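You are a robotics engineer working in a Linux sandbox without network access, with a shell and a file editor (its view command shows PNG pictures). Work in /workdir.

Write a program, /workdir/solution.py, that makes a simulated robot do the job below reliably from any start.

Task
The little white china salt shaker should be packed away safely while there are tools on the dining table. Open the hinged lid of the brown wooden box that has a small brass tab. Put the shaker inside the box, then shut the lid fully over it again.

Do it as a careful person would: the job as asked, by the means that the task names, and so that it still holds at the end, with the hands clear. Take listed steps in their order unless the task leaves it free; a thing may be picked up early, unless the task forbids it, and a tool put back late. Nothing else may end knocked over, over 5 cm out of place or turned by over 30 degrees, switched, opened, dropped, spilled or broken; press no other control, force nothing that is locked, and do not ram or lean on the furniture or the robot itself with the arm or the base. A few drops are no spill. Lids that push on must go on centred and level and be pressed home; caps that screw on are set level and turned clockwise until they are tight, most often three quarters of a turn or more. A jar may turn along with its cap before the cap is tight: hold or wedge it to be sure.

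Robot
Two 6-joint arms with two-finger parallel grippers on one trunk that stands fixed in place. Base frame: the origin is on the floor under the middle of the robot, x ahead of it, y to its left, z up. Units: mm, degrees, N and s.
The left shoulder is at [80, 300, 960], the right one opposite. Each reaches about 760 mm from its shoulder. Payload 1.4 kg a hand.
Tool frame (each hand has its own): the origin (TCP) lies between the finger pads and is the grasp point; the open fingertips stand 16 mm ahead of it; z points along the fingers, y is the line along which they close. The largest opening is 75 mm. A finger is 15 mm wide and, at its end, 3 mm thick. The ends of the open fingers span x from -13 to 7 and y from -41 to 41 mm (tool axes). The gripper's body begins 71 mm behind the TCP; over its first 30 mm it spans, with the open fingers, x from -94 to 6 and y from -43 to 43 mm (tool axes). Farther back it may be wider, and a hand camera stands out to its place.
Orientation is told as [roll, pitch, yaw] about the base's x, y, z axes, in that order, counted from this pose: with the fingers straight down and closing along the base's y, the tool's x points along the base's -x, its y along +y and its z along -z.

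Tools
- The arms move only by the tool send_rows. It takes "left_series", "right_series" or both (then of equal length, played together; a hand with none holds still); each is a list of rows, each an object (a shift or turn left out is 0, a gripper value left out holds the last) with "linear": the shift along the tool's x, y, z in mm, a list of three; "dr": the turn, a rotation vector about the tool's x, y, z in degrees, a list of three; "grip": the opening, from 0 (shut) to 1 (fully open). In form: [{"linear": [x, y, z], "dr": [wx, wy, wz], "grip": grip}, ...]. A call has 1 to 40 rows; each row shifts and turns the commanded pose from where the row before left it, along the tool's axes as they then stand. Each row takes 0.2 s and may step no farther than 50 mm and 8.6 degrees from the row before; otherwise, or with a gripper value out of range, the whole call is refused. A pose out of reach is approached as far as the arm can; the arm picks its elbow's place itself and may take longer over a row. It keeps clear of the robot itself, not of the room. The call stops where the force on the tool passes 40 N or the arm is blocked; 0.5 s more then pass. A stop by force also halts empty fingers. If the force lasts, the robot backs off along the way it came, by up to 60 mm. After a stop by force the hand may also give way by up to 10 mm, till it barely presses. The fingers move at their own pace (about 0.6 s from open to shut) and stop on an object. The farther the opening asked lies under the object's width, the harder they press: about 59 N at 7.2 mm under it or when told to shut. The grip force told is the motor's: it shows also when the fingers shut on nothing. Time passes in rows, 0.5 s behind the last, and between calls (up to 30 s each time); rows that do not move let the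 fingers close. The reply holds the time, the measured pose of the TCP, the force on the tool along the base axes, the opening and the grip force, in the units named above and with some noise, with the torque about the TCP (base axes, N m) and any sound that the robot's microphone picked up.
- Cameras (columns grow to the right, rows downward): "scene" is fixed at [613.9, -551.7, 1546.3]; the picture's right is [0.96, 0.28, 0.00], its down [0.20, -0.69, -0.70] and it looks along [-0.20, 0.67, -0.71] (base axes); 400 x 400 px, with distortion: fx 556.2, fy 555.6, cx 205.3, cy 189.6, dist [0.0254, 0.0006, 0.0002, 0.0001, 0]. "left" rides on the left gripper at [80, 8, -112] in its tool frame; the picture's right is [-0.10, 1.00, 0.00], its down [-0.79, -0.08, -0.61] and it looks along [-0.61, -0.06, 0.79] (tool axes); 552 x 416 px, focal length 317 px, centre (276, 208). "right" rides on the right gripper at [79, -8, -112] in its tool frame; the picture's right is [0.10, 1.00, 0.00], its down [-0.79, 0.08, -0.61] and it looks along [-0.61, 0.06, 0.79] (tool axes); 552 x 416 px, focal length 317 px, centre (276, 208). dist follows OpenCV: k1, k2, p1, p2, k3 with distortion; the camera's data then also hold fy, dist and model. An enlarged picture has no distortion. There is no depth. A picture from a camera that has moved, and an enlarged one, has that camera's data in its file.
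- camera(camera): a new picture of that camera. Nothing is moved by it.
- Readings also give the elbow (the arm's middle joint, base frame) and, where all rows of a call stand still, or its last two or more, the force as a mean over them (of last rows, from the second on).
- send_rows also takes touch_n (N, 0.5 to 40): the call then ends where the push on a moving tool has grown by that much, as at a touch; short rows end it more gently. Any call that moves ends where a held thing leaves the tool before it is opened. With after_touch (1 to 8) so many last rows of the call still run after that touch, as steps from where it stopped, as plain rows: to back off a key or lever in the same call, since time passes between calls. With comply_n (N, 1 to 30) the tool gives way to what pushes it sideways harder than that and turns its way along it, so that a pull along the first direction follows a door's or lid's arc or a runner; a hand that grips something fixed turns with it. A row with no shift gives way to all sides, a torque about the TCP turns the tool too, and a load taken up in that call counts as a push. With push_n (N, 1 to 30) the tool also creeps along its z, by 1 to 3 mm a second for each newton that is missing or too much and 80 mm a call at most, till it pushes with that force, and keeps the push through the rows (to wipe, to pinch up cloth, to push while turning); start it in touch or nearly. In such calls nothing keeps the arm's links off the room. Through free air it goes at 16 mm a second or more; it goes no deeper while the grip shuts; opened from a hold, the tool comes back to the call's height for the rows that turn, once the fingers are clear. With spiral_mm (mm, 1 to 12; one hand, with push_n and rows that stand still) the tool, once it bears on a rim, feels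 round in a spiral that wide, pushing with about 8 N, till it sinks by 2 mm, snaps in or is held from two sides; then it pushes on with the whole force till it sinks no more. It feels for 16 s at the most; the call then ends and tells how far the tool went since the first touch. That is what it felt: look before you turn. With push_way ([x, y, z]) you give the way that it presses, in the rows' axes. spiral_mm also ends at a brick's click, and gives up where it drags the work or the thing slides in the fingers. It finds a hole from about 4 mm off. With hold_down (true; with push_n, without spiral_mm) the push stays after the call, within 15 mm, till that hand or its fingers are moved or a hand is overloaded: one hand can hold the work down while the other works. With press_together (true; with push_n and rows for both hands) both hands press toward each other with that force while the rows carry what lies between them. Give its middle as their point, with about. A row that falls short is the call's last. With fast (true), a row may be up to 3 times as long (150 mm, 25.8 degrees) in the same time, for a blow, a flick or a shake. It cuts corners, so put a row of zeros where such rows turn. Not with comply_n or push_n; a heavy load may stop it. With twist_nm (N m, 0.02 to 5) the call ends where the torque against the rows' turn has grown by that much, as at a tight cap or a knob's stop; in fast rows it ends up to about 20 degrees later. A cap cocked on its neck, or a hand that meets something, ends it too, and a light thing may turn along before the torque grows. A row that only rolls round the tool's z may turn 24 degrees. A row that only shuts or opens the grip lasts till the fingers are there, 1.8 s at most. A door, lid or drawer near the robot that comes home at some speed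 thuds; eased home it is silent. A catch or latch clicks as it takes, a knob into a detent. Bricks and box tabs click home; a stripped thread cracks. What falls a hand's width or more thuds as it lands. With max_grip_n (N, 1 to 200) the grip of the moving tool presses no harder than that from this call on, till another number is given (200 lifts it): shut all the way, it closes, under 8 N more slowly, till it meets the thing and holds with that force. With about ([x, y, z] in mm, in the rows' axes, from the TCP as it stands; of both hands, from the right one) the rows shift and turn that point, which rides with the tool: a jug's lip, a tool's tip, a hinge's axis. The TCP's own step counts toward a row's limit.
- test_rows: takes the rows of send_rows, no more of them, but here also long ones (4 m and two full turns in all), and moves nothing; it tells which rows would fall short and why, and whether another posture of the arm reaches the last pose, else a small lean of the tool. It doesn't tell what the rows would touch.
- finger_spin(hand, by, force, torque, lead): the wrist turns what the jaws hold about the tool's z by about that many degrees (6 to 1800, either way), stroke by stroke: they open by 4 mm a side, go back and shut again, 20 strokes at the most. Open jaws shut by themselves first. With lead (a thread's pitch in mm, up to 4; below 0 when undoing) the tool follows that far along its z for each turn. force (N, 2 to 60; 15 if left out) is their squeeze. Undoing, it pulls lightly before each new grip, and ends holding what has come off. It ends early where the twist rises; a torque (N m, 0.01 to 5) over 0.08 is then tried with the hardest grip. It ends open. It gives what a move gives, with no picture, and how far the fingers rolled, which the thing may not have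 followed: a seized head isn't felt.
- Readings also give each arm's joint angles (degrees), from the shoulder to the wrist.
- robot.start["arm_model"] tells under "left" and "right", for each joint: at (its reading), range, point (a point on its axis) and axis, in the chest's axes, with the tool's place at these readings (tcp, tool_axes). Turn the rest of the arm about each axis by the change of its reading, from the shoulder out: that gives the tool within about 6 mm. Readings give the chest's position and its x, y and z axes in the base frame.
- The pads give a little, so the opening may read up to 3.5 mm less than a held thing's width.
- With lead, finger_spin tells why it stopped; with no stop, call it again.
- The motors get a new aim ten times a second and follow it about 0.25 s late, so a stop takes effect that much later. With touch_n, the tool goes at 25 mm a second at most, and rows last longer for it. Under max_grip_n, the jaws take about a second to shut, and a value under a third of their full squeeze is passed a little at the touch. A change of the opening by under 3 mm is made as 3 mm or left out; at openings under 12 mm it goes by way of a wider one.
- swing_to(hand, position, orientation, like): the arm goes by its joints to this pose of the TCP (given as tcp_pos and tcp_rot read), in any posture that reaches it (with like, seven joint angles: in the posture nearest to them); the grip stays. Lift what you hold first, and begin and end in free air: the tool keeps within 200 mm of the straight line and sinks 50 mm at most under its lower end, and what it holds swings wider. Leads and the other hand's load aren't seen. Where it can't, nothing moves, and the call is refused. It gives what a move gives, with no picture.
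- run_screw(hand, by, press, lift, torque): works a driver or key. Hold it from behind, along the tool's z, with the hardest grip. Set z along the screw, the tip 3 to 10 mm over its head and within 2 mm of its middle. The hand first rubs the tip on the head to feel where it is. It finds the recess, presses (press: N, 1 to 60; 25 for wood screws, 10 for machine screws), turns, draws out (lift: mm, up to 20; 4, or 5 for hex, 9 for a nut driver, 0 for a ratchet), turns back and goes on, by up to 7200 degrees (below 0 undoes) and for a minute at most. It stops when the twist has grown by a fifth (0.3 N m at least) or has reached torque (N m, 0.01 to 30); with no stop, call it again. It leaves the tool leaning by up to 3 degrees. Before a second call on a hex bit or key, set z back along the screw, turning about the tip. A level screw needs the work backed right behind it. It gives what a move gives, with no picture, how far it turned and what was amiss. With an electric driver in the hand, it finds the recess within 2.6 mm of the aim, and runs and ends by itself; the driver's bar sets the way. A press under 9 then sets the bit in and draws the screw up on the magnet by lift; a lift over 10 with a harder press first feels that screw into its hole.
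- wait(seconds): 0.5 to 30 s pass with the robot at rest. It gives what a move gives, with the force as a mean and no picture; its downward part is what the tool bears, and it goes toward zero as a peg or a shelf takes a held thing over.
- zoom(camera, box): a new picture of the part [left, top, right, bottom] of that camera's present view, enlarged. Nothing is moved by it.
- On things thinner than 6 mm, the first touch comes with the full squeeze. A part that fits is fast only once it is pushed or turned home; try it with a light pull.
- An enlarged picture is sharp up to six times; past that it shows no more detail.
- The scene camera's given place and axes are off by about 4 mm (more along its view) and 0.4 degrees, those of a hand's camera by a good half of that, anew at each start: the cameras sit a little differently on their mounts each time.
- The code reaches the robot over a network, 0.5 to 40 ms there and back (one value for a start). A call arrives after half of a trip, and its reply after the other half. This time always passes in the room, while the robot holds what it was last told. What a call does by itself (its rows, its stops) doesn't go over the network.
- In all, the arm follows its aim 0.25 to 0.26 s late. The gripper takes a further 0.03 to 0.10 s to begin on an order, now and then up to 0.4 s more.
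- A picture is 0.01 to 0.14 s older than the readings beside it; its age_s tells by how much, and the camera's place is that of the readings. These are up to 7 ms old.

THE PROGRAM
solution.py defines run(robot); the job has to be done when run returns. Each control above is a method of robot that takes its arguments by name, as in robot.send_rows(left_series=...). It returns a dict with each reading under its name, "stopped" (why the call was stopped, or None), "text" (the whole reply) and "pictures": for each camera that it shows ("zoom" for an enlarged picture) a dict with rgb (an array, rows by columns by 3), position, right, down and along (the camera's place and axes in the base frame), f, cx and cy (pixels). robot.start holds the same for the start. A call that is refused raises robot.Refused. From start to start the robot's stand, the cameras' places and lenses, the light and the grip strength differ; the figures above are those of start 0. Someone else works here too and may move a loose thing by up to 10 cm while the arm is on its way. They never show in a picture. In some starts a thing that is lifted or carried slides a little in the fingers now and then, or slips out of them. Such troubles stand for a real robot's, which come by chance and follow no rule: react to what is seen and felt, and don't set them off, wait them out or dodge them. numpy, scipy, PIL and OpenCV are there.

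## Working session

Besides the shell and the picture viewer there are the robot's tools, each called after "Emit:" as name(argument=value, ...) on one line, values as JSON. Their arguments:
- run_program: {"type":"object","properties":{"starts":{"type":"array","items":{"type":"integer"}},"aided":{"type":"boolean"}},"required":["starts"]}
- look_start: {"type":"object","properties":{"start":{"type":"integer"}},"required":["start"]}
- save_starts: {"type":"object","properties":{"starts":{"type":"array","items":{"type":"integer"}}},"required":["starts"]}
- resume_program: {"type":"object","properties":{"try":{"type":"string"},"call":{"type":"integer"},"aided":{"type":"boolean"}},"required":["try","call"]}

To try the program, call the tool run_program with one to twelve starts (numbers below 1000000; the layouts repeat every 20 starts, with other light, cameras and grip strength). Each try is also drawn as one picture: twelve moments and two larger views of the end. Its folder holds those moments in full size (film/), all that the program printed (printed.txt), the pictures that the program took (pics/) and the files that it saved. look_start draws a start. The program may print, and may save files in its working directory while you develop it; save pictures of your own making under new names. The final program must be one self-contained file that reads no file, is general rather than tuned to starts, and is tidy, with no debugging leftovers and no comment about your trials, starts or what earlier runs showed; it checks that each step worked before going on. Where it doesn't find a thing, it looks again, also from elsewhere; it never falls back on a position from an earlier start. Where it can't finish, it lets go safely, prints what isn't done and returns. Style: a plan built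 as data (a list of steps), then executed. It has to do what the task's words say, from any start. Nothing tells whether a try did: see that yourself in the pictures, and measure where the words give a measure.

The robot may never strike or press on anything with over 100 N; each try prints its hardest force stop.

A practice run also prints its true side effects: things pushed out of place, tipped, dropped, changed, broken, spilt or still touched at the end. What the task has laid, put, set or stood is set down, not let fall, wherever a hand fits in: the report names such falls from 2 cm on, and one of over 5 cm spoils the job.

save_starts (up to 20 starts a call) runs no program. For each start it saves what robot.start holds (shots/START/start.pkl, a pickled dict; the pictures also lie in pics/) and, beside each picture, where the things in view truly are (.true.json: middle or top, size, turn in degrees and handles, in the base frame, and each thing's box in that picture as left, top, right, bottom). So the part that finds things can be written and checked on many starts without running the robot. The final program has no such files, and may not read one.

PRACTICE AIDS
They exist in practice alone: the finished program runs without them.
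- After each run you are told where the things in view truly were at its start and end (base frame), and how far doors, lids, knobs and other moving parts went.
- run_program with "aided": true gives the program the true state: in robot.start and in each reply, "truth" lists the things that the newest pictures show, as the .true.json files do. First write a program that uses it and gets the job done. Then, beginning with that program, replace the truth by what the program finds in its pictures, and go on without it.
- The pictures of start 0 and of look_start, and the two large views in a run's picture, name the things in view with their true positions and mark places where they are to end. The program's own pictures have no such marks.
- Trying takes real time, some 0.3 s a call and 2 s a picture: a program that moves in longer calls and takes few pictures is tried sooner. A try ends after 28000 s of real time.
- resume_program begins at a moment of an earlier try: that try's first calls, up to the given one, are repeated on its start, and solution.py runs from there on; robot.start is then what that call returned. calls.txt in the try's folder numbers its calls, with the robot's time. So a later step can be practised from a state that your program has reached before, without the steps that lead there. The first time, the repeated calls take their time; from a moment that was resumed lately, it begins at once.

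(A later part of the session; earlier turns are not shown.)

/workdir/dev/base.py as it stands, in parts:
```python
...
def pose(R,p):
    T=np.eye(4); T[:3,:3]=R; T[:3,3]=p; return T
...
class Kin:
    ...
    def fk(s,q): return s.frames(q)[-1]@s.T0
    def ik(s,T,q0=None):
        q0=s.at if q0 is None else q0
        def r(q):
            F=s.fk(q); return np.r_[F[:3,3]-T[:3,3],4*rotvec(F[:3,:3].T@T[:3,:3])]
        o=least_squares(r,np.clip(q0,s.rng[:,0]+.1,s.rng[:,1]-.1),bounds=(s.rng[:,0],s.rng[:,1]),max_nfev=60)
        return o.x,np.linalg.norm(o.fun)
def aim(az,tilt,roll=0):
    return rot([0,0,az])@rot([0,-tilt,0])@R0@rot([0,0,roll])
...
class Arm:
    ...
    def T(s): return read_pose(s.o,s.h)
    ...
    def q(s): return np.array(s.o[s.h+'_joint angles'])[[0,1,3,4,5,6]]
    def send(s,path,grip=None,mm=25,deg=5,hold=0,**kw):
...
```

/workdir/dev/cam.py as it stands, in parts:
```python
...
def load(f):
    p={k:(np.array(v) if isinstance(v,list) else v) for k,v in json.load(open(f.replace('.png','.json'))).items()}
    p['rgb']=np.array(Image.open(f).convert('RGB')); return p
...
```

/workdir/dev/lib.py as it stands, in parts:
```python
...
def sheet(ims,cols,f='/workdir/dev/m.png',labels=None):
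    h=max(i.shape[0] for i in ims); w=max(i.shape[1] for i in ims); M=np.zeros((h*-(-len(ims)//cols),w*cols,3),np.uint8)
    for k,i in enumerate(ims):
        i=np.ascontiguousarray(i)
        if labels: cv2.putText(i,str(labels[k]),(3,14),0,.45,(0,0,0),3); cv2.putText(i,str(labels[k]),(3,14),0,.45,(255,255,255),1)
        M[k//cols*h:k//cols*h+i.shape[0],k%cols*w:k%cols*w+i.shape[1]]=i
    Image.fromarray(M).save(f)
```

```bash
cd /workdir && cat parts/20_shapes.py parts/30_vision.py dev/lib.py dev/base.py
```

```text
# ---------------------------------------------------------------- shapes

# The box's frame: origin under its middle, x along the hinge, the tab toward -y.
BODY = np.array([[-75, -50, 0], [75, 50, 90.0]])
HOLLOW = np.array([[-69, -44, 6], [69, 44, 90.0]])
LID = np.array([[-75, -50, 91], [75, 50, 99.2]])
TAB = np.array([[-16, -67, 92.2], [16, -50, 98.5]])
LABEL = np.array([[-42, -50.3, 24], [42, -50.3, 49.5]])
HINGE = np.array([0, 50, 99.0])
LID_OPEN = 100.0
ROUNDING = 1.5
EDGE_NOISE = 2.5


def lid_frame(angle):
    """Carries the shut lid to this opening angle, in the box's frame."""
    matrix = rot([-angle, 0, 0])
    return pose(matrix, HINGE - matrix @ HINGE)


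def walls():
    blocks = []
    for axis, end in ((0, 0), (0, 1), (1, 0), (1, 1), (2, 0)):
        block = BODY.copy()
        block[1 - end, axis] = HOLLOW[end, axis]
        blocks.append(block)
    return blocks


def block_edges(block, rounding, step=4.0):
    """Rows of (point on the rounding's axis, one face normal, the other) along a block's edges."""
    inner, axes, rows = block + [[rounding], [-rounding]], np.eye(3), []
    for k in range(3):
        i, j = (k + 1) % 3, (k + 2) % 3
        count = int(round((inner[1, k] - inner[0, k]) / step))
        for a, b, share in grid([0, 1], [0, 1], (np.arange(count) + 0.5) / max(count, 1)):
            point = np.zeros(3)
            point[[i, j, k]] = inner[int(a), i], inner[int(b), j], inner[0, k] + share * np.ptp(inner[:, k])
            rows.append([point, axes[i] * (2 * a - 1), axes[j] * (2 * b - 1)])
    return np.array(rows)


def blocked(eye, points, blocks):
    """Which points are hidden from the eye by any of these blocks."""
    blocks = np.array(blocks) + [[0.9], [-0.9]]
    crossing = (blocks[:, :, None] - eye) / (points - eye + 1e-9)
    enter, leave = crossing.min(1).max(2), crossing.max(1).min(2)
    return ((enter < leave) & (enter < 1) & (leave > 0)).any(0)


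def edge_contour(edges, eye, rounding):
    """Where rounded edges show from the eye: points, directions, outward normals and weights."""
    centre, first, second = edges.transpose(1, 0, 2)
    sight, along, corner = eye - centre, np.cross(first, second), (first + second) / 2 ** 0.5
    facing = 1 * ((sight * first).sum(1) > rounding) + ((sight * second).sum(1) > rounding)
    rim = unit(np.cross(along, sight))
    rim *= np.sign((rim * corner).sum(1))[:, None]
    outward = np.where(facing[:, None] == 1, rim, corner)
    return centre + rounding * outward, along, outward, np.array([0, 1, 0.15])[facing]


WALLS = walls()
BODY_EDGES = block_edges(BODY, ROUNDING)
LID_EDGES = np.vstack([block_edges(LID, ROUNDING), block_edges(TAB, ROUNDING, 2.5)])
LABEL_EDGES = block_edges(LABEL, 0)
LABEL_EDGES = LABEL_EDGES[LABEL_EDGES[:, 1:, 1].sum(1) < 0]
MOUTH_EDGES = block_edges(HOLLOW, 0)
MOUTH_EDGES = MOUTH_EDGES[MOUTH_EDGES[:, 1:, 2].sum(1) > 0] * [[1, 1, 1], [-1, -1, 1], [-1, -1, 1]]


def box_outline(box, angle):
    """Outline of the box, given its frame in the camera's frame and its lid's angle."""
    eye, lid = inv(box)[:3, 3], lid_frame(angle)
    points, along, outward, weight = edge_contour(LID_EDGES, apply(inv(lid), eye), ROUNDING)
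    seam = (LID_EDGES[:, 0, 2] < LID[:, 2].mean()) & (LID_EDGES[:, 0, 1] > LID[0, 1]) & (LID_EDGES[:, 1:, 2].sum(1) < 0)
    parts = [(apply(lid, points), along @ lid[:3, :3].T, outward @ lid[:3, :3].T, weight * ~(seam & (angle < 8)))]
    points, along, outward, weight = edge_contour(BODY_EDGES, eye, ROUNDING)
    top = BODY_EDGES[:, 1:, 2].sum(1) > 0
    parts.append((points, along, outward, np.where(top, (weight > 0) * 0.5 * (angle > 8), weight)))
    points, along, outward, weight = edge_contour(MOUTH_EDGES, eye, 0)
    parts.append((points, along, outward, (weight > 0) * 0.5 * (angle > 8)))
    points, first, second = LABEL_EDGES.transpose(1, 0, 2)
    facing = unit(eye - LABEL.mean(0))[1] < -0.15
    parts.append((points, np.cross(first, second), (first + second) * [1, 0, 1], np.full(len(points), 1.0 * facing)))
    points, along, outward, weight = map(np.concatenate, zip(*parts))
    weight *= ~blocked(eye, points, WALLS) & ~blocked(apply(inv(lid), eye), apply(inv(lid), points), [LID, TAB])
    polarity = np.arange(len(points)) >= len(points) - len(LABEL_EDGES)
    return Outline(apply(box, points), along @ box[:3, :3].T, outward @ box[:3, :3].T, weight, polarity)


def hand_parts(opening):
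    """Convex pieces of the hand that its camera sees, in the tool's frame."""
    parts = [grid([7, -94], [-55, 55], [-57, -100])]
    for side in (-1, 1):
        inner = opening / 2
        tip = grid([7, -13], [inner, inner + 4], [17])
        base = grid([7, -90], [inner, inner + 33], [-62])
        parts.append(np.vstack([tip, base]) * [1, side, 1])
    return parts


FINGER_PROFILE = np.array([[-32, 0, -8], [-13, 0, 12], [-5, 0, 16], [5, 0, 16], [6, 3, 15], [6, 9, -8], [6, 16, -27.0]])


def finger_outline(tool, opening):
    """Outline of the two fingertips, given the tool's frame in the camera's frame."""
    points, along, outward = [], [], []
    for side in (-1, 1):
        corners = (FINGER_PROFILE + [0, opening / 2, 0]) * [1, side, 1]
        middle = np.array([-5, side * (opening / 2 + 3), -15])
        for a, b, count in zip(corners, corners[1:], (8, 4, 4, 2, 8, 6)):
            line = a + (b - a) * ((np.arange(count) + 0.5) / count)[:, None]
            points.append(line)
            along.append(np.tile(unit(b - a), (count, 1)))
            outward.append(unit(line - middle))
    points, along, outward = map(np.concatenate, (points, along, outward))
    return Outline(apply(tool, points), along @ tool[:3, :3].T, outward @ tool[:3, :3].T, 2.0)


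# ---------------------------------------------------------------- pictures

def sample(image, pixels):
    """Bilinear look-up at an array of (column, row) places."""
    flat = np.float32(pixels).reshape(-1, 2)
    padded = np.vstack([flat, np.zeros((1024 - len(flat) % 1024, 2), np.float32)]).reshape(-1, 1024, 2)
    values = cv2.remap(image, padded, None, cv2.INTER_LINEAR, borderMode=cv2.BORDER_REPLICATE)
    return values.reshape((-1,) + image.shape[2:])[:len(flat)].reshape(pixels.shape[:-1] + image.shape[2:])


def ramp(values, zero, one):
    return np.clip((values - zero) / (one - zero), 0, 1)


class View:
    """An undistorted picture, its camera and its colour classes."""

    def __init__(self, picture):
        self.f = picture["f"]
        self.centre = np.array([picture["cx"], picture["cy"]]) - 0.5
        self.rgb = picture["rgb"]
        if picture.get("dist") is not None:
            ideal = np.array([[self.f, 0, self.centre[0]], [0, self.f, self.centre[1]], [0, 0, 1]])
            lens = ideal.copy()
            lens[1, 1] = picture.get("fy", self.f)
            self.rgb = cv2.undistort(self.rgb, lens, np.array(picture["dist"], float), None, ideal)
        axes = np.c_[picture["right"], picture["down"], picture["along"]]
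        self.camera = pose(Rotation.from_matrix(axes).as_matrix(), picture["position"])
        self.log = cv2.GaussianBlur(np.log(np.float32(self.rgb) + 20), (0, 0), 0.8)
        red, green, blue = cv2.split(self.log)
        self.cloth = ramp(green - red, 0.25, 0.5) * ramp(green, 3.7, 4.0)
        self.wood = ramp(red - green, -0.15, 0.05) * ramp(red - green, 0.75, 0.6) * ramp(green - blue, 0.05, 0.15)
        self.free = np.zeros(red.shape, np.float32)
        self.free[3:-3, 3:-3] = 1
        self.ridges = None

    def pixels(self, points):
        """Where points given in the camera's frame show."""
        return self.centre + self.f * points[..., :2] / np.maximum(points[..., 2:], 1.0)

    def rays(self, pixels):
        return np.concatenate([(pixels - self.centre) / self.f, np.ones(pixels.shape[:-1] + (1,))], -1)

    def hide(self, points, margin=4):
        """Rules out what the convex hull of these points (camera frame) covers."""
        hull = cv2.convexHull(np.int32(np.round(self.pixels(points))))
        cv2.fillConvexPoly(self.free, hull, 0)
        cv2.polylines(self.free, [hull], True, 0, 2 * margin)

    def edge_near(self, pixels, normals):
        """How much of an edge across these normals lies within a few pixels, from 0 to 1."""
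        if self.ridges is None:
            smooth = cv2.GaussianBlur(self.log, (0, 0), 1.0)
            across, down = cv2.Sobel(smooth, -1, 1, 0) / 8, cv2.Sobel(smooth, -1, 0, 1) / 8
            slopes = [np.linalg.norm(across * np.float32(np.cos(a)) + down * np.float32(np.sin(a)), axis=2)
                      for a in np.arange(8) * np.pi / 8]
            sharp = [ramp(slopes[k] - 1.5 * slopes[(k + 4) % 8], 0.01, 0.06) for k in range(8)]
            self.ridges = np.array([cv2.GaussianBlur(cv2.dilate(s, np.ones((3, 3))), (0, 0), 2) for s in sharp])
        way = np.int32(np.round(np.arctan2(normals[..., 1], normals[..., 0]) * 8 / np.pi)) % 8
        column = np.clip(np.int32(pixels[..., 0] + 0.5), 0, self.free.shape[1] - 1)
        row = np.clip(np.int32(pixels[..., 1] + 0.5), 0, self.free.shape[0] - 1)
        return self.ridges[way, row, column]


class Outline:
    """Points on the edges that a model should show, in the camera's frame."""

    def __init__(self, points, along, outward, weight, polarity=0.0):
        self.points, self.along, self.outward = points, along, outward
        self.weight = weight * np.ones(len(points))
        self.polarity = polarity * np.ones(len(points))

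    def drawn(self, view):
        """Pixels, outward normals and weights; hidden points weigh nothing."""
        pixels = view.pixels(self.points)
        tangent = view.pixels(self.points + self.along) - pixels
        length = np.linalg.norm(tangent, axis=1)
        normals = unit(tangent[:, ::-1] * [1, -1])
        outward = view.pixels(self.points + self.outward) - pixels
        normals *= np.where((normals * outward).sum(1) < 0, -1, 1)[:, None]
        seen = (sample(view.free, pixels) > 0.99) & (self.points[:, 2] > 25)
        spacing = np.minimum(1, 1.5 * length * self.points[:, 2] / view.f)
        return pixels, normals, self.weight * seen * spacing


def edge_offsets(view, pixels, normals, polarity, reach):
    """Distance along each normal to the most likely edge, and how clear that edge is."""
    steps = np.arange(-reach - 1.5, reach + 1.6, 0.5)
    sideways = np.array([-3, -1.5, 0, 1.5, 3])[:, None] * (normals[:, ::-1] * [1, -1])[:, None, None]
    line = pixels[:, None] + steps[:, None] * normals[:, None]
    colours = sample(view.log, line[:, :, None] + sideways).mean(2)
    change = colours[:, :-4] - colours[:, 4:]
    steps, line = steps[2:-2], line[:, 2:-2]
    strength = np.linalg.norm(change, axis=2)
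    allowed = (change.sum(2) * polarity[:, None] >= 0) * (1 - sample(view.cloth, line - 2.5 * normals[:, None]))
    before, here, after = strength[:, :-2], strength[:, 1:-1], strength[:, 2:]
    clear = (here >= before) * (here > after) * ramp(here, 0.05, 0.3) * allowed[:, 1:-1]
    best = (clear * np.exp(-(steps[1:-1] / reach) ** 2)).argmax(1)
    at = np.arange(len(best)), best
    fine = 0.25 * (before[at] - after[at]) / np.minimum(before[at] - 2 * here[at] + after[at], -1e-6)
    return steps[1:-1][best] + np.clip(fine, -0.5, 0.5), clear[at]


def fit_outline(view, outline_at, mean, cover, starts=3, draws=1000):
    """Updates a Gaussian belief so that the model's outline lies on the picture's edges.

    Returns the new mean and covariance and the share of the outline that was found.
    """
    def slopes(state, pixels):
        nudged = [view.pixels(outline_at(state + step).points) for step in 0.01 * np.eye(len(state))]
        return (np.stack(nudged, -1) - pixels[..., None]) / 0.01

    pixels, normals, weight = outline_at(mean).drawn(view)
    if weight.sum() < 8:
        return mean, cover, 0.0
    shown = np.flatnonzero(weight)
    shown = shown[::len(shown) // 120 + 1]
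    spread, random = np.linalg.cholesky(cover), np.random.default_rng(0)
    motion, facing = slopes(mean, pixels)[shown] @ spread, normals[shown]
    rim = (weight[shown] > 0.5) & (outline_at(mean).polarity[shown] == 0)
    guesses = random.standard_normal((draws, len(mean))) * np.linspace(0, 2, draws)[:, None] ** 0.5
    for jitter in (0.45, 0.25, 0.12, 0):
        moved = pixels[shown] + np.tensordot(guesses, motion, (1, 2))
        spilt = sample(view.cloth, moved - 4 * facing)
        merit = view.edge_near(moved, facing) * (1 - spilt) - 0.5 * spilt
        merit += 0.3 * rim * (sample(view.cloth, moved + 4 * facing) - sample(view.wood, moved + 4 * facing))
        score = (merit * sample(view.free, moved)) @ weight[shown] / weight[shown].sum() - 0.002 * (guesses ** 2).sum(1)
        if jitter:
            kept = guesses[np.argsort(-score)[:draws // 20]]
            guesses = np.vstack([kept, np.repeat(kept, 19, 0) + jitter * random.standard_normal((19 * len(kept), len(mean)))])
    guesses = guesses @ spread.T
    stiffness = np.linalg.inv(cover)
    results = []
    for _ in range(starts):
        pick = score.argmax()
        score[np.abs(((moved - moved[pick]) * facing).sum(2)).mean(1) < 2] = -np.inf
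        state = mean + guesses[pick]
        for turn, reach in enumerate((10, 8, 6, 4, 3, 2.5, 2.5)):
            outline = outline_at(state)
            pixels, across, weight_now = outline.drawn(view)
            if turn % 3 == 0:
                motion = slopes(state, pixels)
            use = weight_now > 0
            offset, clear = edge_offsets(view, pixels[use], across[use], outline.polarity[use], reach)
            jacobian = np.einsum("ni,nik->nk", across[use], motion[use])
            step = np.zeros(len(state))
            for _ in range(5):
                left = offset - jacobian @ step
                trust = weight_now[use] * clear / (1 + (left / max(1.2, reach / 3)) ** 2) ** 2 / EDGE_NOISE ** 2
                information = stiffness + jacobian.T @ (trust[:, None] * jacobian)
                step = np.linalg.solve(information, jacobian.T @ (trust * offset) + stiffness @ (mean - state))
            state = state + step
        found = weight_now[use] @ (ramp(clear, 0, 0.4) * ramp(np.abs(left), 2, 0.7))
        share = found / max(weight_now.sum(), 0.6 * weight.sum())
        surprise = (state - mean) @ stiffness @ (state - mean)
        results.append((share - 0.002 * surprise, state, np.linalg.inv(information), share))
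    return max(results, key=lambda result: result[0])[1:]


import glob, pickle, json, sys, os
from PIL import Image
for _f in sorted(glob.glob('/workdir/parts/*.py')): exec(compile(open(_f).read(),_f,'exec'))
np.set_printoptions(precision=1,suppress=True,linewidth=200)
OFF={0:0,1:100,2:50,3:0,4:100,5:50,6:0,7:100,8:50,9:100,10:50,11:100,12:50,13:100,14:50,15:50,16:50,17:50,18:50,19:50}
def show(v,outline,sc=1,im=None,col=(255,255,0)):
    im=cv2.resize(v.rgb,None,fx=sc,fy=sc,interpolation=cv2.INTER_CUBIC) if im is None else im
    u,n,w=outline.drawn(v)
    for a in u[w>0]: cv2.circle(im,tuple(((a+.5)*sc).astype(int)),int(sc>1),col,-1)
    return im
def sheet(ims,cols,f='/workdir/dev/m.png',labels=None):
    h=max(i.shape[0] for i in ims); w=max(i.shape[1] for i in ims); M=np.zeros((h*-(-len(ims)//cols),w*cols,3),np.uint8)
    for k,i in enumerate(ims):
        i=np.ascontiguousarray(i)
        if labels: cv2.putText(i,str(labels[k]),(3,14),0,.45,(0,0,0),3); cv2.putText(i,str(labels[k]),(3,14),0,.45,(255,255,255),1)
        M[k//cols*h:k//cols*h+i.shape[0],k%cols*w:k%cols*w+i.shape[1]]=i
    Image.fromarray(M).save(f)
import numpy as np, pickle
from scipy.spatial.transform import Rotation as Rot
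from scipy.optimize import least_squares
R0=np.diag([-1.,1,-1])
def rot(v): return Rot.from_rotvec(v,degrees=True).as_matrix()
def rotvec(R): return Rot.from_matrix(R).as_rotvec(degrees=True)
def pose(R,p):
    T=np.eye(4); T[:3,:3]=R; T[:3,3]=p; return T
def read_pose(o,h):
    return pose(Rot.from_euler('xyz',o[h+'_tcp_rot'],degrees=True).as_matrix()@R0,o[h+'_tcp_pos'])
class Kin:
    def __init__(s,start,h):
        m=start['arm_model'][h]; s.idx=[0,1,3,4,5,6]
        c=np.array(start['chest position'])
        s.at=np.array(m['at'])[s.idx]; s.rng=np.array(m['range'])[s.idx]
        s.pt=np.array(m['point'])[s.idx]+c; s.ax=np.array(m['axis'])[s.idx]; s.ax/=np.linalg.norm(s.ax,axis=1)[:,None]
        s.T0=pose(Rot.from_matrix(np.array(m['tool_axes']).T).as_matrix(),np.array(m['tcp'])+c)
    def frames(s,q):
        T=np.eye(4); out=[]
        for i in range(6):
            R=rot(s.ax[i]*(q[i]-s.at[i])); T=T@pose(R,s.pt[i]-R@s.pt[i]); out.append(T)
        return out
    def fk(s,q): return s.frames(q)[-1]@s.T0
    def ik(s,T,q0=None):
        q0=s.at if q0 is None else q0
        def r(q):
            F=s.fk(q); return np.r_[F[:3,3]-T[:3,3],4*rotvec(F[:3,:3].T@T[:3,:3])]
        o=least_squares(r,np.clip(q0,s.rng[:,0]+.1,s.rng[:,1]-.1),bounds=(s.rng[:,0],s.rng[:,1]),max_nfev=60)
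        return o.x,np.linalg.norm(o.fun)
def aim(az,tilt,roll=0):
    return rot([0,0,az])@rot([0,-tilt,0])@R0@rot([0,0,roll])
np.set_printoptions(precision=1,suppress=True,linewidth=160)
def inv(T): return np.linalg.inv(T)
class Arm:
    def __init__(s,robot,h):
        s.r=robot; s.h=h; s.o=robot.start; s.cmd=s.T.copy(); s.kin=Kin(robot.start,h); s.log=[]
    @property
    def T(s): return read_pose(s.o,s.h)
    @property
    def q(s): return np.array(s.o[s.h+'_joint angles'])[[0,1,3,4,5,6]]
    def send(s,path,grip=None,mm=25,deg=5,hold=0,**kw):
        rows=[];A=s.cmd
        for B in path:
            w=rotvec(A[:3,:3].T@B[:3,:3]); d=B[:3,3]-A[:3,3]
            n=max(1,int(np.ceil(max(np.linalg.norm(d)/mm,np.linalg.norm(w)/deg))))
            for i in range(n):
                R=A[:3,:3]@rot(w*i/n); rows.append({'linear':(R.T@d/n).tolist(),'dr':(w/n).tolist()})
            A=B
        rows+=[{'linear':[0,0,0]} for _ in range(hold)]
        if grip is not None: rows[0]['grip']=grip/75
        for i in range(0,len(rows),40):
            s.o=s.r.send_rows(**{s.h+'_series':rows[i:i+40]},**kw)
            if s.o['stopped']:
                print('STOP',s.o['stopped']); s.cmd=s.T.copy(); return False
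        s.cmd=A; return True
    def err(s,T):
        M=s.T; return np.r_[T[:3,3]-M[:3,3],rotvec(T[:3,:3]@M[:3,:3].T)]
    def goto(s,T,n=3,tol=1.,verbose=False,**kw):
        s.send([T],**kw)
        for i in range(n):
            e=s.err(T)
            if verbose: print('   err',e)
            if np.linalg.norm(e[:3])<tol and np.linalg.norm(e[3:])<.7: break
            s.send([pose(rot(e[3:])@s.cmd[:3,:3],s.cmd[:3,3]+e[:3])])
        if verbose: print('   end',s.err(T),'q',s.q)
    def grip(s,w,**kw):
        s.o=s.r.send_rows(**{s.h+'_series':[{'grip':w/75}]},**kw)
    def snap(s,tag=''):
        p=s.r.camera(camera=s.h); s.log.append((tag,s.T,s.q,p['pictures'][s.h],p.get('truth'))); return p['pictures'][s.h]
    def st(s):
        o=s.o;h=s.h; extra=[l for l in o['text'].split('\n') if not l.startswith(('left','right','chest','clock'))]
        return f"t={o['clock']} p={np.array(o[h+'_tcp_pos'])} F={np.array(o[h+'_force'])} M={o[h+'_moment']} w={o[h+'_gripper_width']} g={o[h+'_gripper_force']} {extra}"
def truth(o): return {t['name']:t for t in o['truth']}
```

View /workdir/start0/pics/000_scene.png

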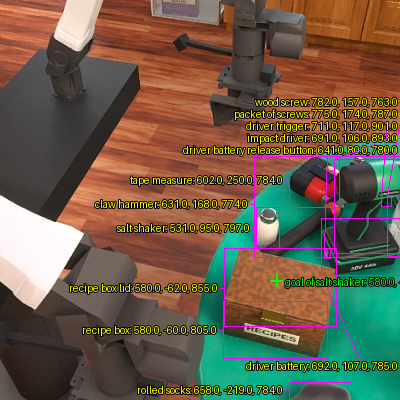

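```bash
cd /workdir && cat dev/e3.py; ls shots/0 shots/0/pics; python3 -c "
import json
for t in json.load(open('shots/1/pics/000_scene.true.json')): print(t)" | cut -c1-400; python3 -c "
import pickle
s=pickle.load(open('shots/1/start.pkl','rb'))
print(s.keys()); print(s['arm_model']['right'])"; nproc
```

```text
VIEWS={580: [(15, 10, 0, [511.0, -126.0, 923.0]), (30, 20, 0, [502.0, -133.0, 924.0]), (0, 25, 0, [479.0, -51.0, 924.0]), (20, 35, 0, [457.0, -125.0, 918.0]), (40, 40, 0, [514.0, -152.0, 915.0]), (5, 45, 0, [428.0, -97.0, 907.0]), (25, 55, 0, [433.0, -170.0, 926.0]), (10, 55, 0, [449.0, -184.0, 924.0]), (0, 65, 0, [455.0, -143.0, 893.0]), (20, 50, 30, [413.0, -77.0, 902.0]), (20, 60, 45, [424.0, -29.0, 929.0]), (25, 70, 70, [437.0, -82.0, 923.0]), (25, 80, 90, [446.0, -70.0, 935.0]), (35, 80, 90, [435.0, -89.0, 911.0]), (15, 75, 90, [479.0, -70.0, 970.0]), (20, 45, -30, [512.0, -134.0, 928.0]), (15, 10, 0, [470.0, -97.0, 926.0])], 630: [(15, 10, 0, [451.0, -103.0, 974.0]), (30, 20, 0, [545.0, -141.0, 948.0]), (0, 25, 0, [532.0, -73.0, 924.0]), (20, 35, 0, [504.0, -122.0, 918.0]), (40, 40, 0, [560.0, -161.0, 917.0]), (5, 45, 0, [459.0, -67.0, 913.0]), (25, 55, 0, [461.0, -132.0, 921.0]), (10, 55, 0, [475.0, -148.0, 927.0]), (0, 65, 0, [490.0, -149.0, 883.0]), (20, 50, 30, [441.0, -82.0, 921.0]), (20, 60, 45, [490.0, -30.0, 919.0]), (25, 70, 70, [485.0, -77.0, 934.0]), (25, 80, 90, [465.0, -89.0, 915.0]), (35, 80, 90, [473.0, -104.0, 965.0]), (15, 75, 90, [505.0, -65.0, 908.0]), (20, 45, -30, [554.0, -140.0, 926.0]), (15, 10, 0, [495.0, -112.0, 940.0])], 680: [(15, 10, 0, [446.0, -117.0, 994.0]), (30, 20, 0, [543.0, -158.0, 955.0]), (0, 25, 0, [554.0, -71.0, 923.0]), (20, 35, 0, [579.0, -118.0, 917.0]), (40, 40, 0, [615.0, -153.0, 913.0]), (5, 45, 0, [541.0, -73.0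, 897.0]), (25, 55, 0, [549.0, -163.0, 914.0]), (10, 55, 0, [538.0, -188.0, 929.0]), (0, 65, 0, [518.0, -163.0, 867.0]), (20, 50, 30, [501.0, -84.0, 911.0]), (20, 60, 45, [474.0, -76.0, 927.0]), (25, 70, 70, [515.0, -83.0, 914.0]), (25, 80, 90, [510.0, -97.0, 922.0]), (35, 80, 90, [471.0, -140.0, 940.0]), (15, 75, 90, [508.0, -79.0, 920.0]), (20, 45, -30, [589.0, -166.0, 932.0]), (15, 10, 0, [494.0, -97.0, 934.0])]}
def run(robot):
    bx=580
    a=Arm(robot,'right')
    a.send([pose(a.T[:3,:3],[380,-260,990])])
    for k in (0,1,2,1,0,3,0,1):
        az,tilt,roll,p=VIEWS[bx][k]
        a.send([pose(aim(az,tilt,roll),p)],hold=1); a.snap(f'{k}')
        for i in range(2): a.o=robot.wait(seconds=0.5+i); a.snap(f'{k}+')
    pickle.dump(a.log,open('log.pkl','wb'))
shots/0:
pics
start.pkl

shots/0/pics:
000_left.json
000_left.png
000_left.true.json
000_right.json
000_right.png
000_right.true.json
000_scene.json
000_scene.png
000_scene.true.json
time_s
things
dict_keys(['stopped', 'text', 'clock', 'left_tcp_pos', 'left_tcp_rot', 'left_force', 'left_moment', 'left_gripper_width', 'left_gripper_force', 'left_joint angles', 'left_elbow', 'right_tcp_pos', 'right_tcp_rot', 'right_force', 'right_moment', 'right_gripper_width', 'right_gripper_force', 'right_joint angles', 'right_elbow', 'chest position', 'chest axes', 'pictures', 'arm_model'])
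{'at': [-0.26, 26.78, 0.0, 93.26, 59.68, 90.35, -0.29], 'range': [[-148.0, 173.0], [-88.0, 118.0], [0.0, 0.0], [2.0, 175.0], [-88.0, 88.0], [2.0, 178.0], [-118.0, 118.0]], 'point': [[60.0, -300.0, -40.9], [80.0, -300.1, 0.0], [80.0, -300.1, 0.0], [198.9, -300.6, 235.7], [441.1, -301.7, 165.0], [480.9, -301.9, 91.2], [441.6, -302.0, 55.7]], 'axis': [[0.0, 0.0, 1.0], [0.0046, 1.0, 0.0], [0.0, 0.0, 0.0], [0.0046, 1.0, 0.0], [0.0046, 1.0, 0.0], [-1.0, 0.0046, -0.0049], [0.0049, -0.0061, -1.0]], 'slides': [False, False, False, False, False, False, False], 'tcp': [398.2, -302.8, -75.5], 'tool_axes': [[-1.0, -0.0006, -0.0049], [-0.0005, 1.0, -0.0061], [0.0049, -0.0061, -1.0]]}
2
```

```bash
cd /workdir && cat > dev/e4.py <<'EOF'
def run(robot):
    a=Arm(robot,'right'); rng=np.random.default_rng(1); log=[]
    a.send([pose(a.T[:3,:3],[380,-260,990])])
    for base in (pose(aim(25,80,90),[440,-130,1020]), pose(aim(30,55,0),[480,-20,1020]),pose(aim(30,55,0),[620,40,1040])):
        a.send([base]); q0,_=a.kin.ik(base,a.q); qc=q0.copy()
        for k in range(24):
            size=[0.4,1,2.5][k%3]
            step=rng.normal(size=6)*size-0.3*(qc-q0)*(size>.5)
            qc=np.clip(qc+step,a.kin.rng[:,0]+1,a.kin.rng[:,1]-1)
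            a.send([a.kin.fk(qc)],mm=20,deg=4)
            q1=a.kin.ik(a.T,a.q)[0]; F=a.o['right_force']
            if k%6==0: a.o=robot.wait(seconds=0.6)
            log.append((qc.copy(),q1,a.kin.ik(a.T,a.q)[0],a.q,F))
    pickle.dump(log,open('log.pkl','wb'))
    print(a.o['text'])
EOF
cat dev/base.py dev/e4.py > solution.py
```

```text
(no output)
```

Emit:
run_program(starts=[13,5], aided=true)

```text
start 13: the program ran to its end; ended at 86 s after 88 calls; force stops 0; side effects: none; picture: runs/007_start13/film.png
truly, at the start (base frame, mm): recipe box lid middle [680.0, -62.0, 855.0], turned to -0.0 degrees (shut 0.0, open 100.0); salt shaker middle [631.0, 95.0, 797.0], turned -90.0 degrees; recipe box middle [680.0, -60.0, 805.0], turned 0.0 degrees; tape measure middle [702.0, 250.0, 784.0], turned -28.0 degrees; rolled socks middle [758.0, -219.0, 784.0]; claw hammer middle [731.0, 168.0, 774.0], turned -124.0 degrees; impact driver middle [791.0, 106.0, 893.0], turned 28.0 degrees
truly, at the end (base frame, mm): recipe box lid middle [680.0, -62.0, 855.0], turned to -0.0 degrees (shut 0.0, open 100.0); salt shaker middle [631.0, 95.0, 797.0], turned -90.0 degrees; recipe box middle [680.0, -60.0, 805.0], turned 0.0 degrees; impact driver middle [791.0, 106.0, 893.0], turned 28.0 degrees; driver trigger middle [811.0, 117.0, 901.0], slid to -0.0 (shut 0.0, open 7.0); driver bit middle [858.0, 142.0, 947.0], turned to 0.0 degrees (shut 0.0, open 360.0); tape measure middle [702.0, 250.0, 784.0], turned -28.0 degrees; driver battery middle [792.0, 107.0, 785.0], turned 28.0 degrees; claw hammer middle [731.0, 168.0, 774.0], turned -124.0 degrees; packet of screws middle [875.0, 174.0, 787.0]; rolled socks middle [758.0, -219.0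, 784.0]
truly, parts that move: recipe box lid turns from 0 (shut) to 100 (open) degrees: -0 at the start, -0 to -0 on the way, -0 at the end; driver trigger slides from 0 (shut) to 7 (open) mm: -0 at the start, -0 to -0 on the way, -0 at the end; driver bit turns from 0 (shut) to 360 (open) degrees: 0 at the start, 0 to 0 on the way, 0 at the end
clock: 85.9
left_tcp_pos: [396.7, 297.6, 885.9]
left_tcp_rot: [-0.3, 0.0, -0.5]
left_force: [0.3, -1.2, -0.2]
left_moment: [0.02, -0.02, -0.04]
left_gripper_width: 75.0
left_gripper_force: 0.2
left_joint angles: [0.3, 26.6, 0.0, 93.2, 60.2, 89.7, -0.2]
left_elbow: [198.2, 299.0, 1196.0]
right_tcp_pos: [584.8, 52.2, 1064.3]
right_tcp_rot: [-7.2, -59.1, 38.7]
right_force: [10.0, 5.7, 3.6]
right_moment: [-0.03, 0.07, 0.03]
right_gripper_width: 75.0
right_gripper_force: 0.0
right_joint angles: [35.1, 45.7, 0.0, 39.5, 35.5, 94.0, -1.9]
right_elbow: [230.9, -180.0, 1144.1]
right joints allow a turn about the tool's z of: [120.0, -110.0]
chest position: [-0.1, -0.2, 959.9]
chest axes: [[1.0, 0.0, 0.0], [0.0, 1.0, 0.0], [0.0, 0.0, 1.0]]

start 5: the program ran to its end; ended at 87 s after 88 calls; force stops 0; side effects: none; picture: runs/007_start5/film.png
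truly, at the start (base frame, mm): recipe box lid middle [630.0, -62.0, 855.0], turned to -0.0 degrees (shut 0.0, open 100.0); salt shaker middle [581.0, 95.0, 797.0], turned -90.0 degrees; recipe box middle [630.0, -60.0, 805.0], turned 0.0 degrees; tape measure middle [652.0, 250.0, 784.0], turned -28.0 degrees; rolled socks middle [708.0, -219.0, 784.0]; claw hammer middle [681.0, 168.0, 774.0], turned -124.0 degrees; driver battery release button middle [691.0, 80.0, 780.0], slid to -0.0 (shut 0.0, open 3.0); impact driver middle [741.0, 106.0, 893.0], turned 28.0 degrees; driver trigger middle [761.0, 117.0, 901.0], slid to -0.0 (shut 0.0, open 7.0); driver battery middle [742.0, 107.0, 785.0], turned 28.0 degrees; driver bit middle [808.0, 142.0, 947.0], turned to 0.0 degrees (shut 0.0, open 360.0)
truly, at the end (base frame, mm): recipe box lid middle [630.0, -62.0, 855.0], turned to -0.0 degrees (shut 0.0, open 100.0); salt shaker middle [581.0, 95.0, 797.0], turned -90.0 degrees; recipe box middle [630.0, -60.0, 805.0], turned 0.0 degrees; impact driver middle [741.0, 106.0, 893.0], turned 28.0 degrees; driver trigger middle [761.0, 117.0, 901.0], slid to -0.0 (shut 0.0, open 7.0); driver bit middle [808.0, 142.0, 947.0], turned to 0.0 degrees (shut 0.0, open 360.0); tape measure middle [652.0, 250.0, 784.0], turned -28.0 degrees; driver battery release button middle [691.0, 80.0, 780.0], slid to -0.0 (shut 0.0, open 3.0); driver battery middle [742.0, 107.0, 785.0], turned 28.0 degrees; claw hammer middle [681.0, 168.0, 774.0], turned -124.0 degrees; packet of screws middle [825.0, 174.0, 787.0]; rolled socks middle [708.0, -219.0, 784.0]; travel cup lid middle [986.0, 116.0, 899.0], turned -95.0 degrees
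truly, parts that move: recipe box lid turns from 0 (shut) to 100 (open) degrees: -0 at the start, -0 to -0 on the way, -0 at the end; driver battery release button slides from 0 (shut) to 3 (open) mm: -0 at the start, -0 to -0 on the way, -0 at the end; driver trigger slides from 0 (shut) to 7 (open) mm: -0 at the start, -0 to -0 on the way, -0 at the end; driver bit turns from 0 (shut) to 360 (open) degrees: 0 at the start, 0 to 0 on the way, 0 at the end
clock: 87.1
left_tcp_pos: [398.0, 296.7, 885.3]
left_tcp_rot: [-0.4, -0.3, -0.7]
left_force: [-0.4, 0.7, 0.4]
left_moment: [-0.01, 0.01, 0.0]
left_gripper_width: 75.0
left_gripper_force: 0.1
left_joint angles: [0.4, 26.7, 0.0, 93.2, 59.8, 89.6, -0.3]
left_elbow: [199.1, 299.1, 1196.1]
right_tcp_pos: [580.8, 51.2, 1058.9]
right_tcp_rot: [-8.0, -58.1, 39.2]
right_force: [7.7, 4.9, 3.6]
right_moment: [0.0, 0.1, -0.01]
right_gripper_width: 75.0
right_gripper_force: 0.0
right_joint angles: [35.4, 44.9, 0.0, 41.4, 35.4, 94.7, -2.0]
right_elbow: [228.2, -179.9, 1146.9]
right joints allow a turn about the tool's z of: [120.0, -110.0]
chest position: [-0.1, -0.0, 960.2]
chest axes: [[1.0, 0.0, 0.0], [0.0, 1.0, 0.0], [0.0, 0.0, 1.0]]
```

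```bash
cd /workdir && cat > dev/e4a.py <<'EOF'
exec(open('/workdir/dev/lib.py').read())
W,H=330,220
ims=[]
for s in (13,5):
    L=pickle.load(open(f'/workdir/runs/007_start{s}/log.pkl','rb'))
    qc=np.array([l[0] for l in L]); q=np.array([l[2] for l in L]); q1=np.array([l[1] for l in L])
    print('settle',np.abs(q-q1).max(0).round(2).tolist())
    for j in range(6):
        im=np.full((H,W,3),255,np.uint8)
        cv2.line(im,(W//2,0),(W//2,H),(200,200,200));
        for v in (-1,-.5,0,.5,1): cv2.line(im,(0,int(H/2-v*70)),(W,int(H/2-v*70)),(200,200,200))
        for k in range(1,len(L)):
            if k%24==0: continue
            x=qc[k,j]-q[k-1,j]; y=qc[k,j]-q[k,j]
            cv2.circle(im,(int(W/2+np.clip(x,-4,4)*40),int(H/2-y*70)),2,[(255,0,0),(0,160,0),(0,0,255)][k//24],-1)
        ims.append(im)
sheet(ims,3,labels=[f'{s} j{j}' for s in (13,5) for j in range(6)])
EOF
python3 dev/e4a.py
```

```text
settle [0.07, 0.45, 0.22, 0.45, 0.12, 0.06]
settle [0.09, 0.15, 1.04, 0.19, 0.11, 0.04]
```

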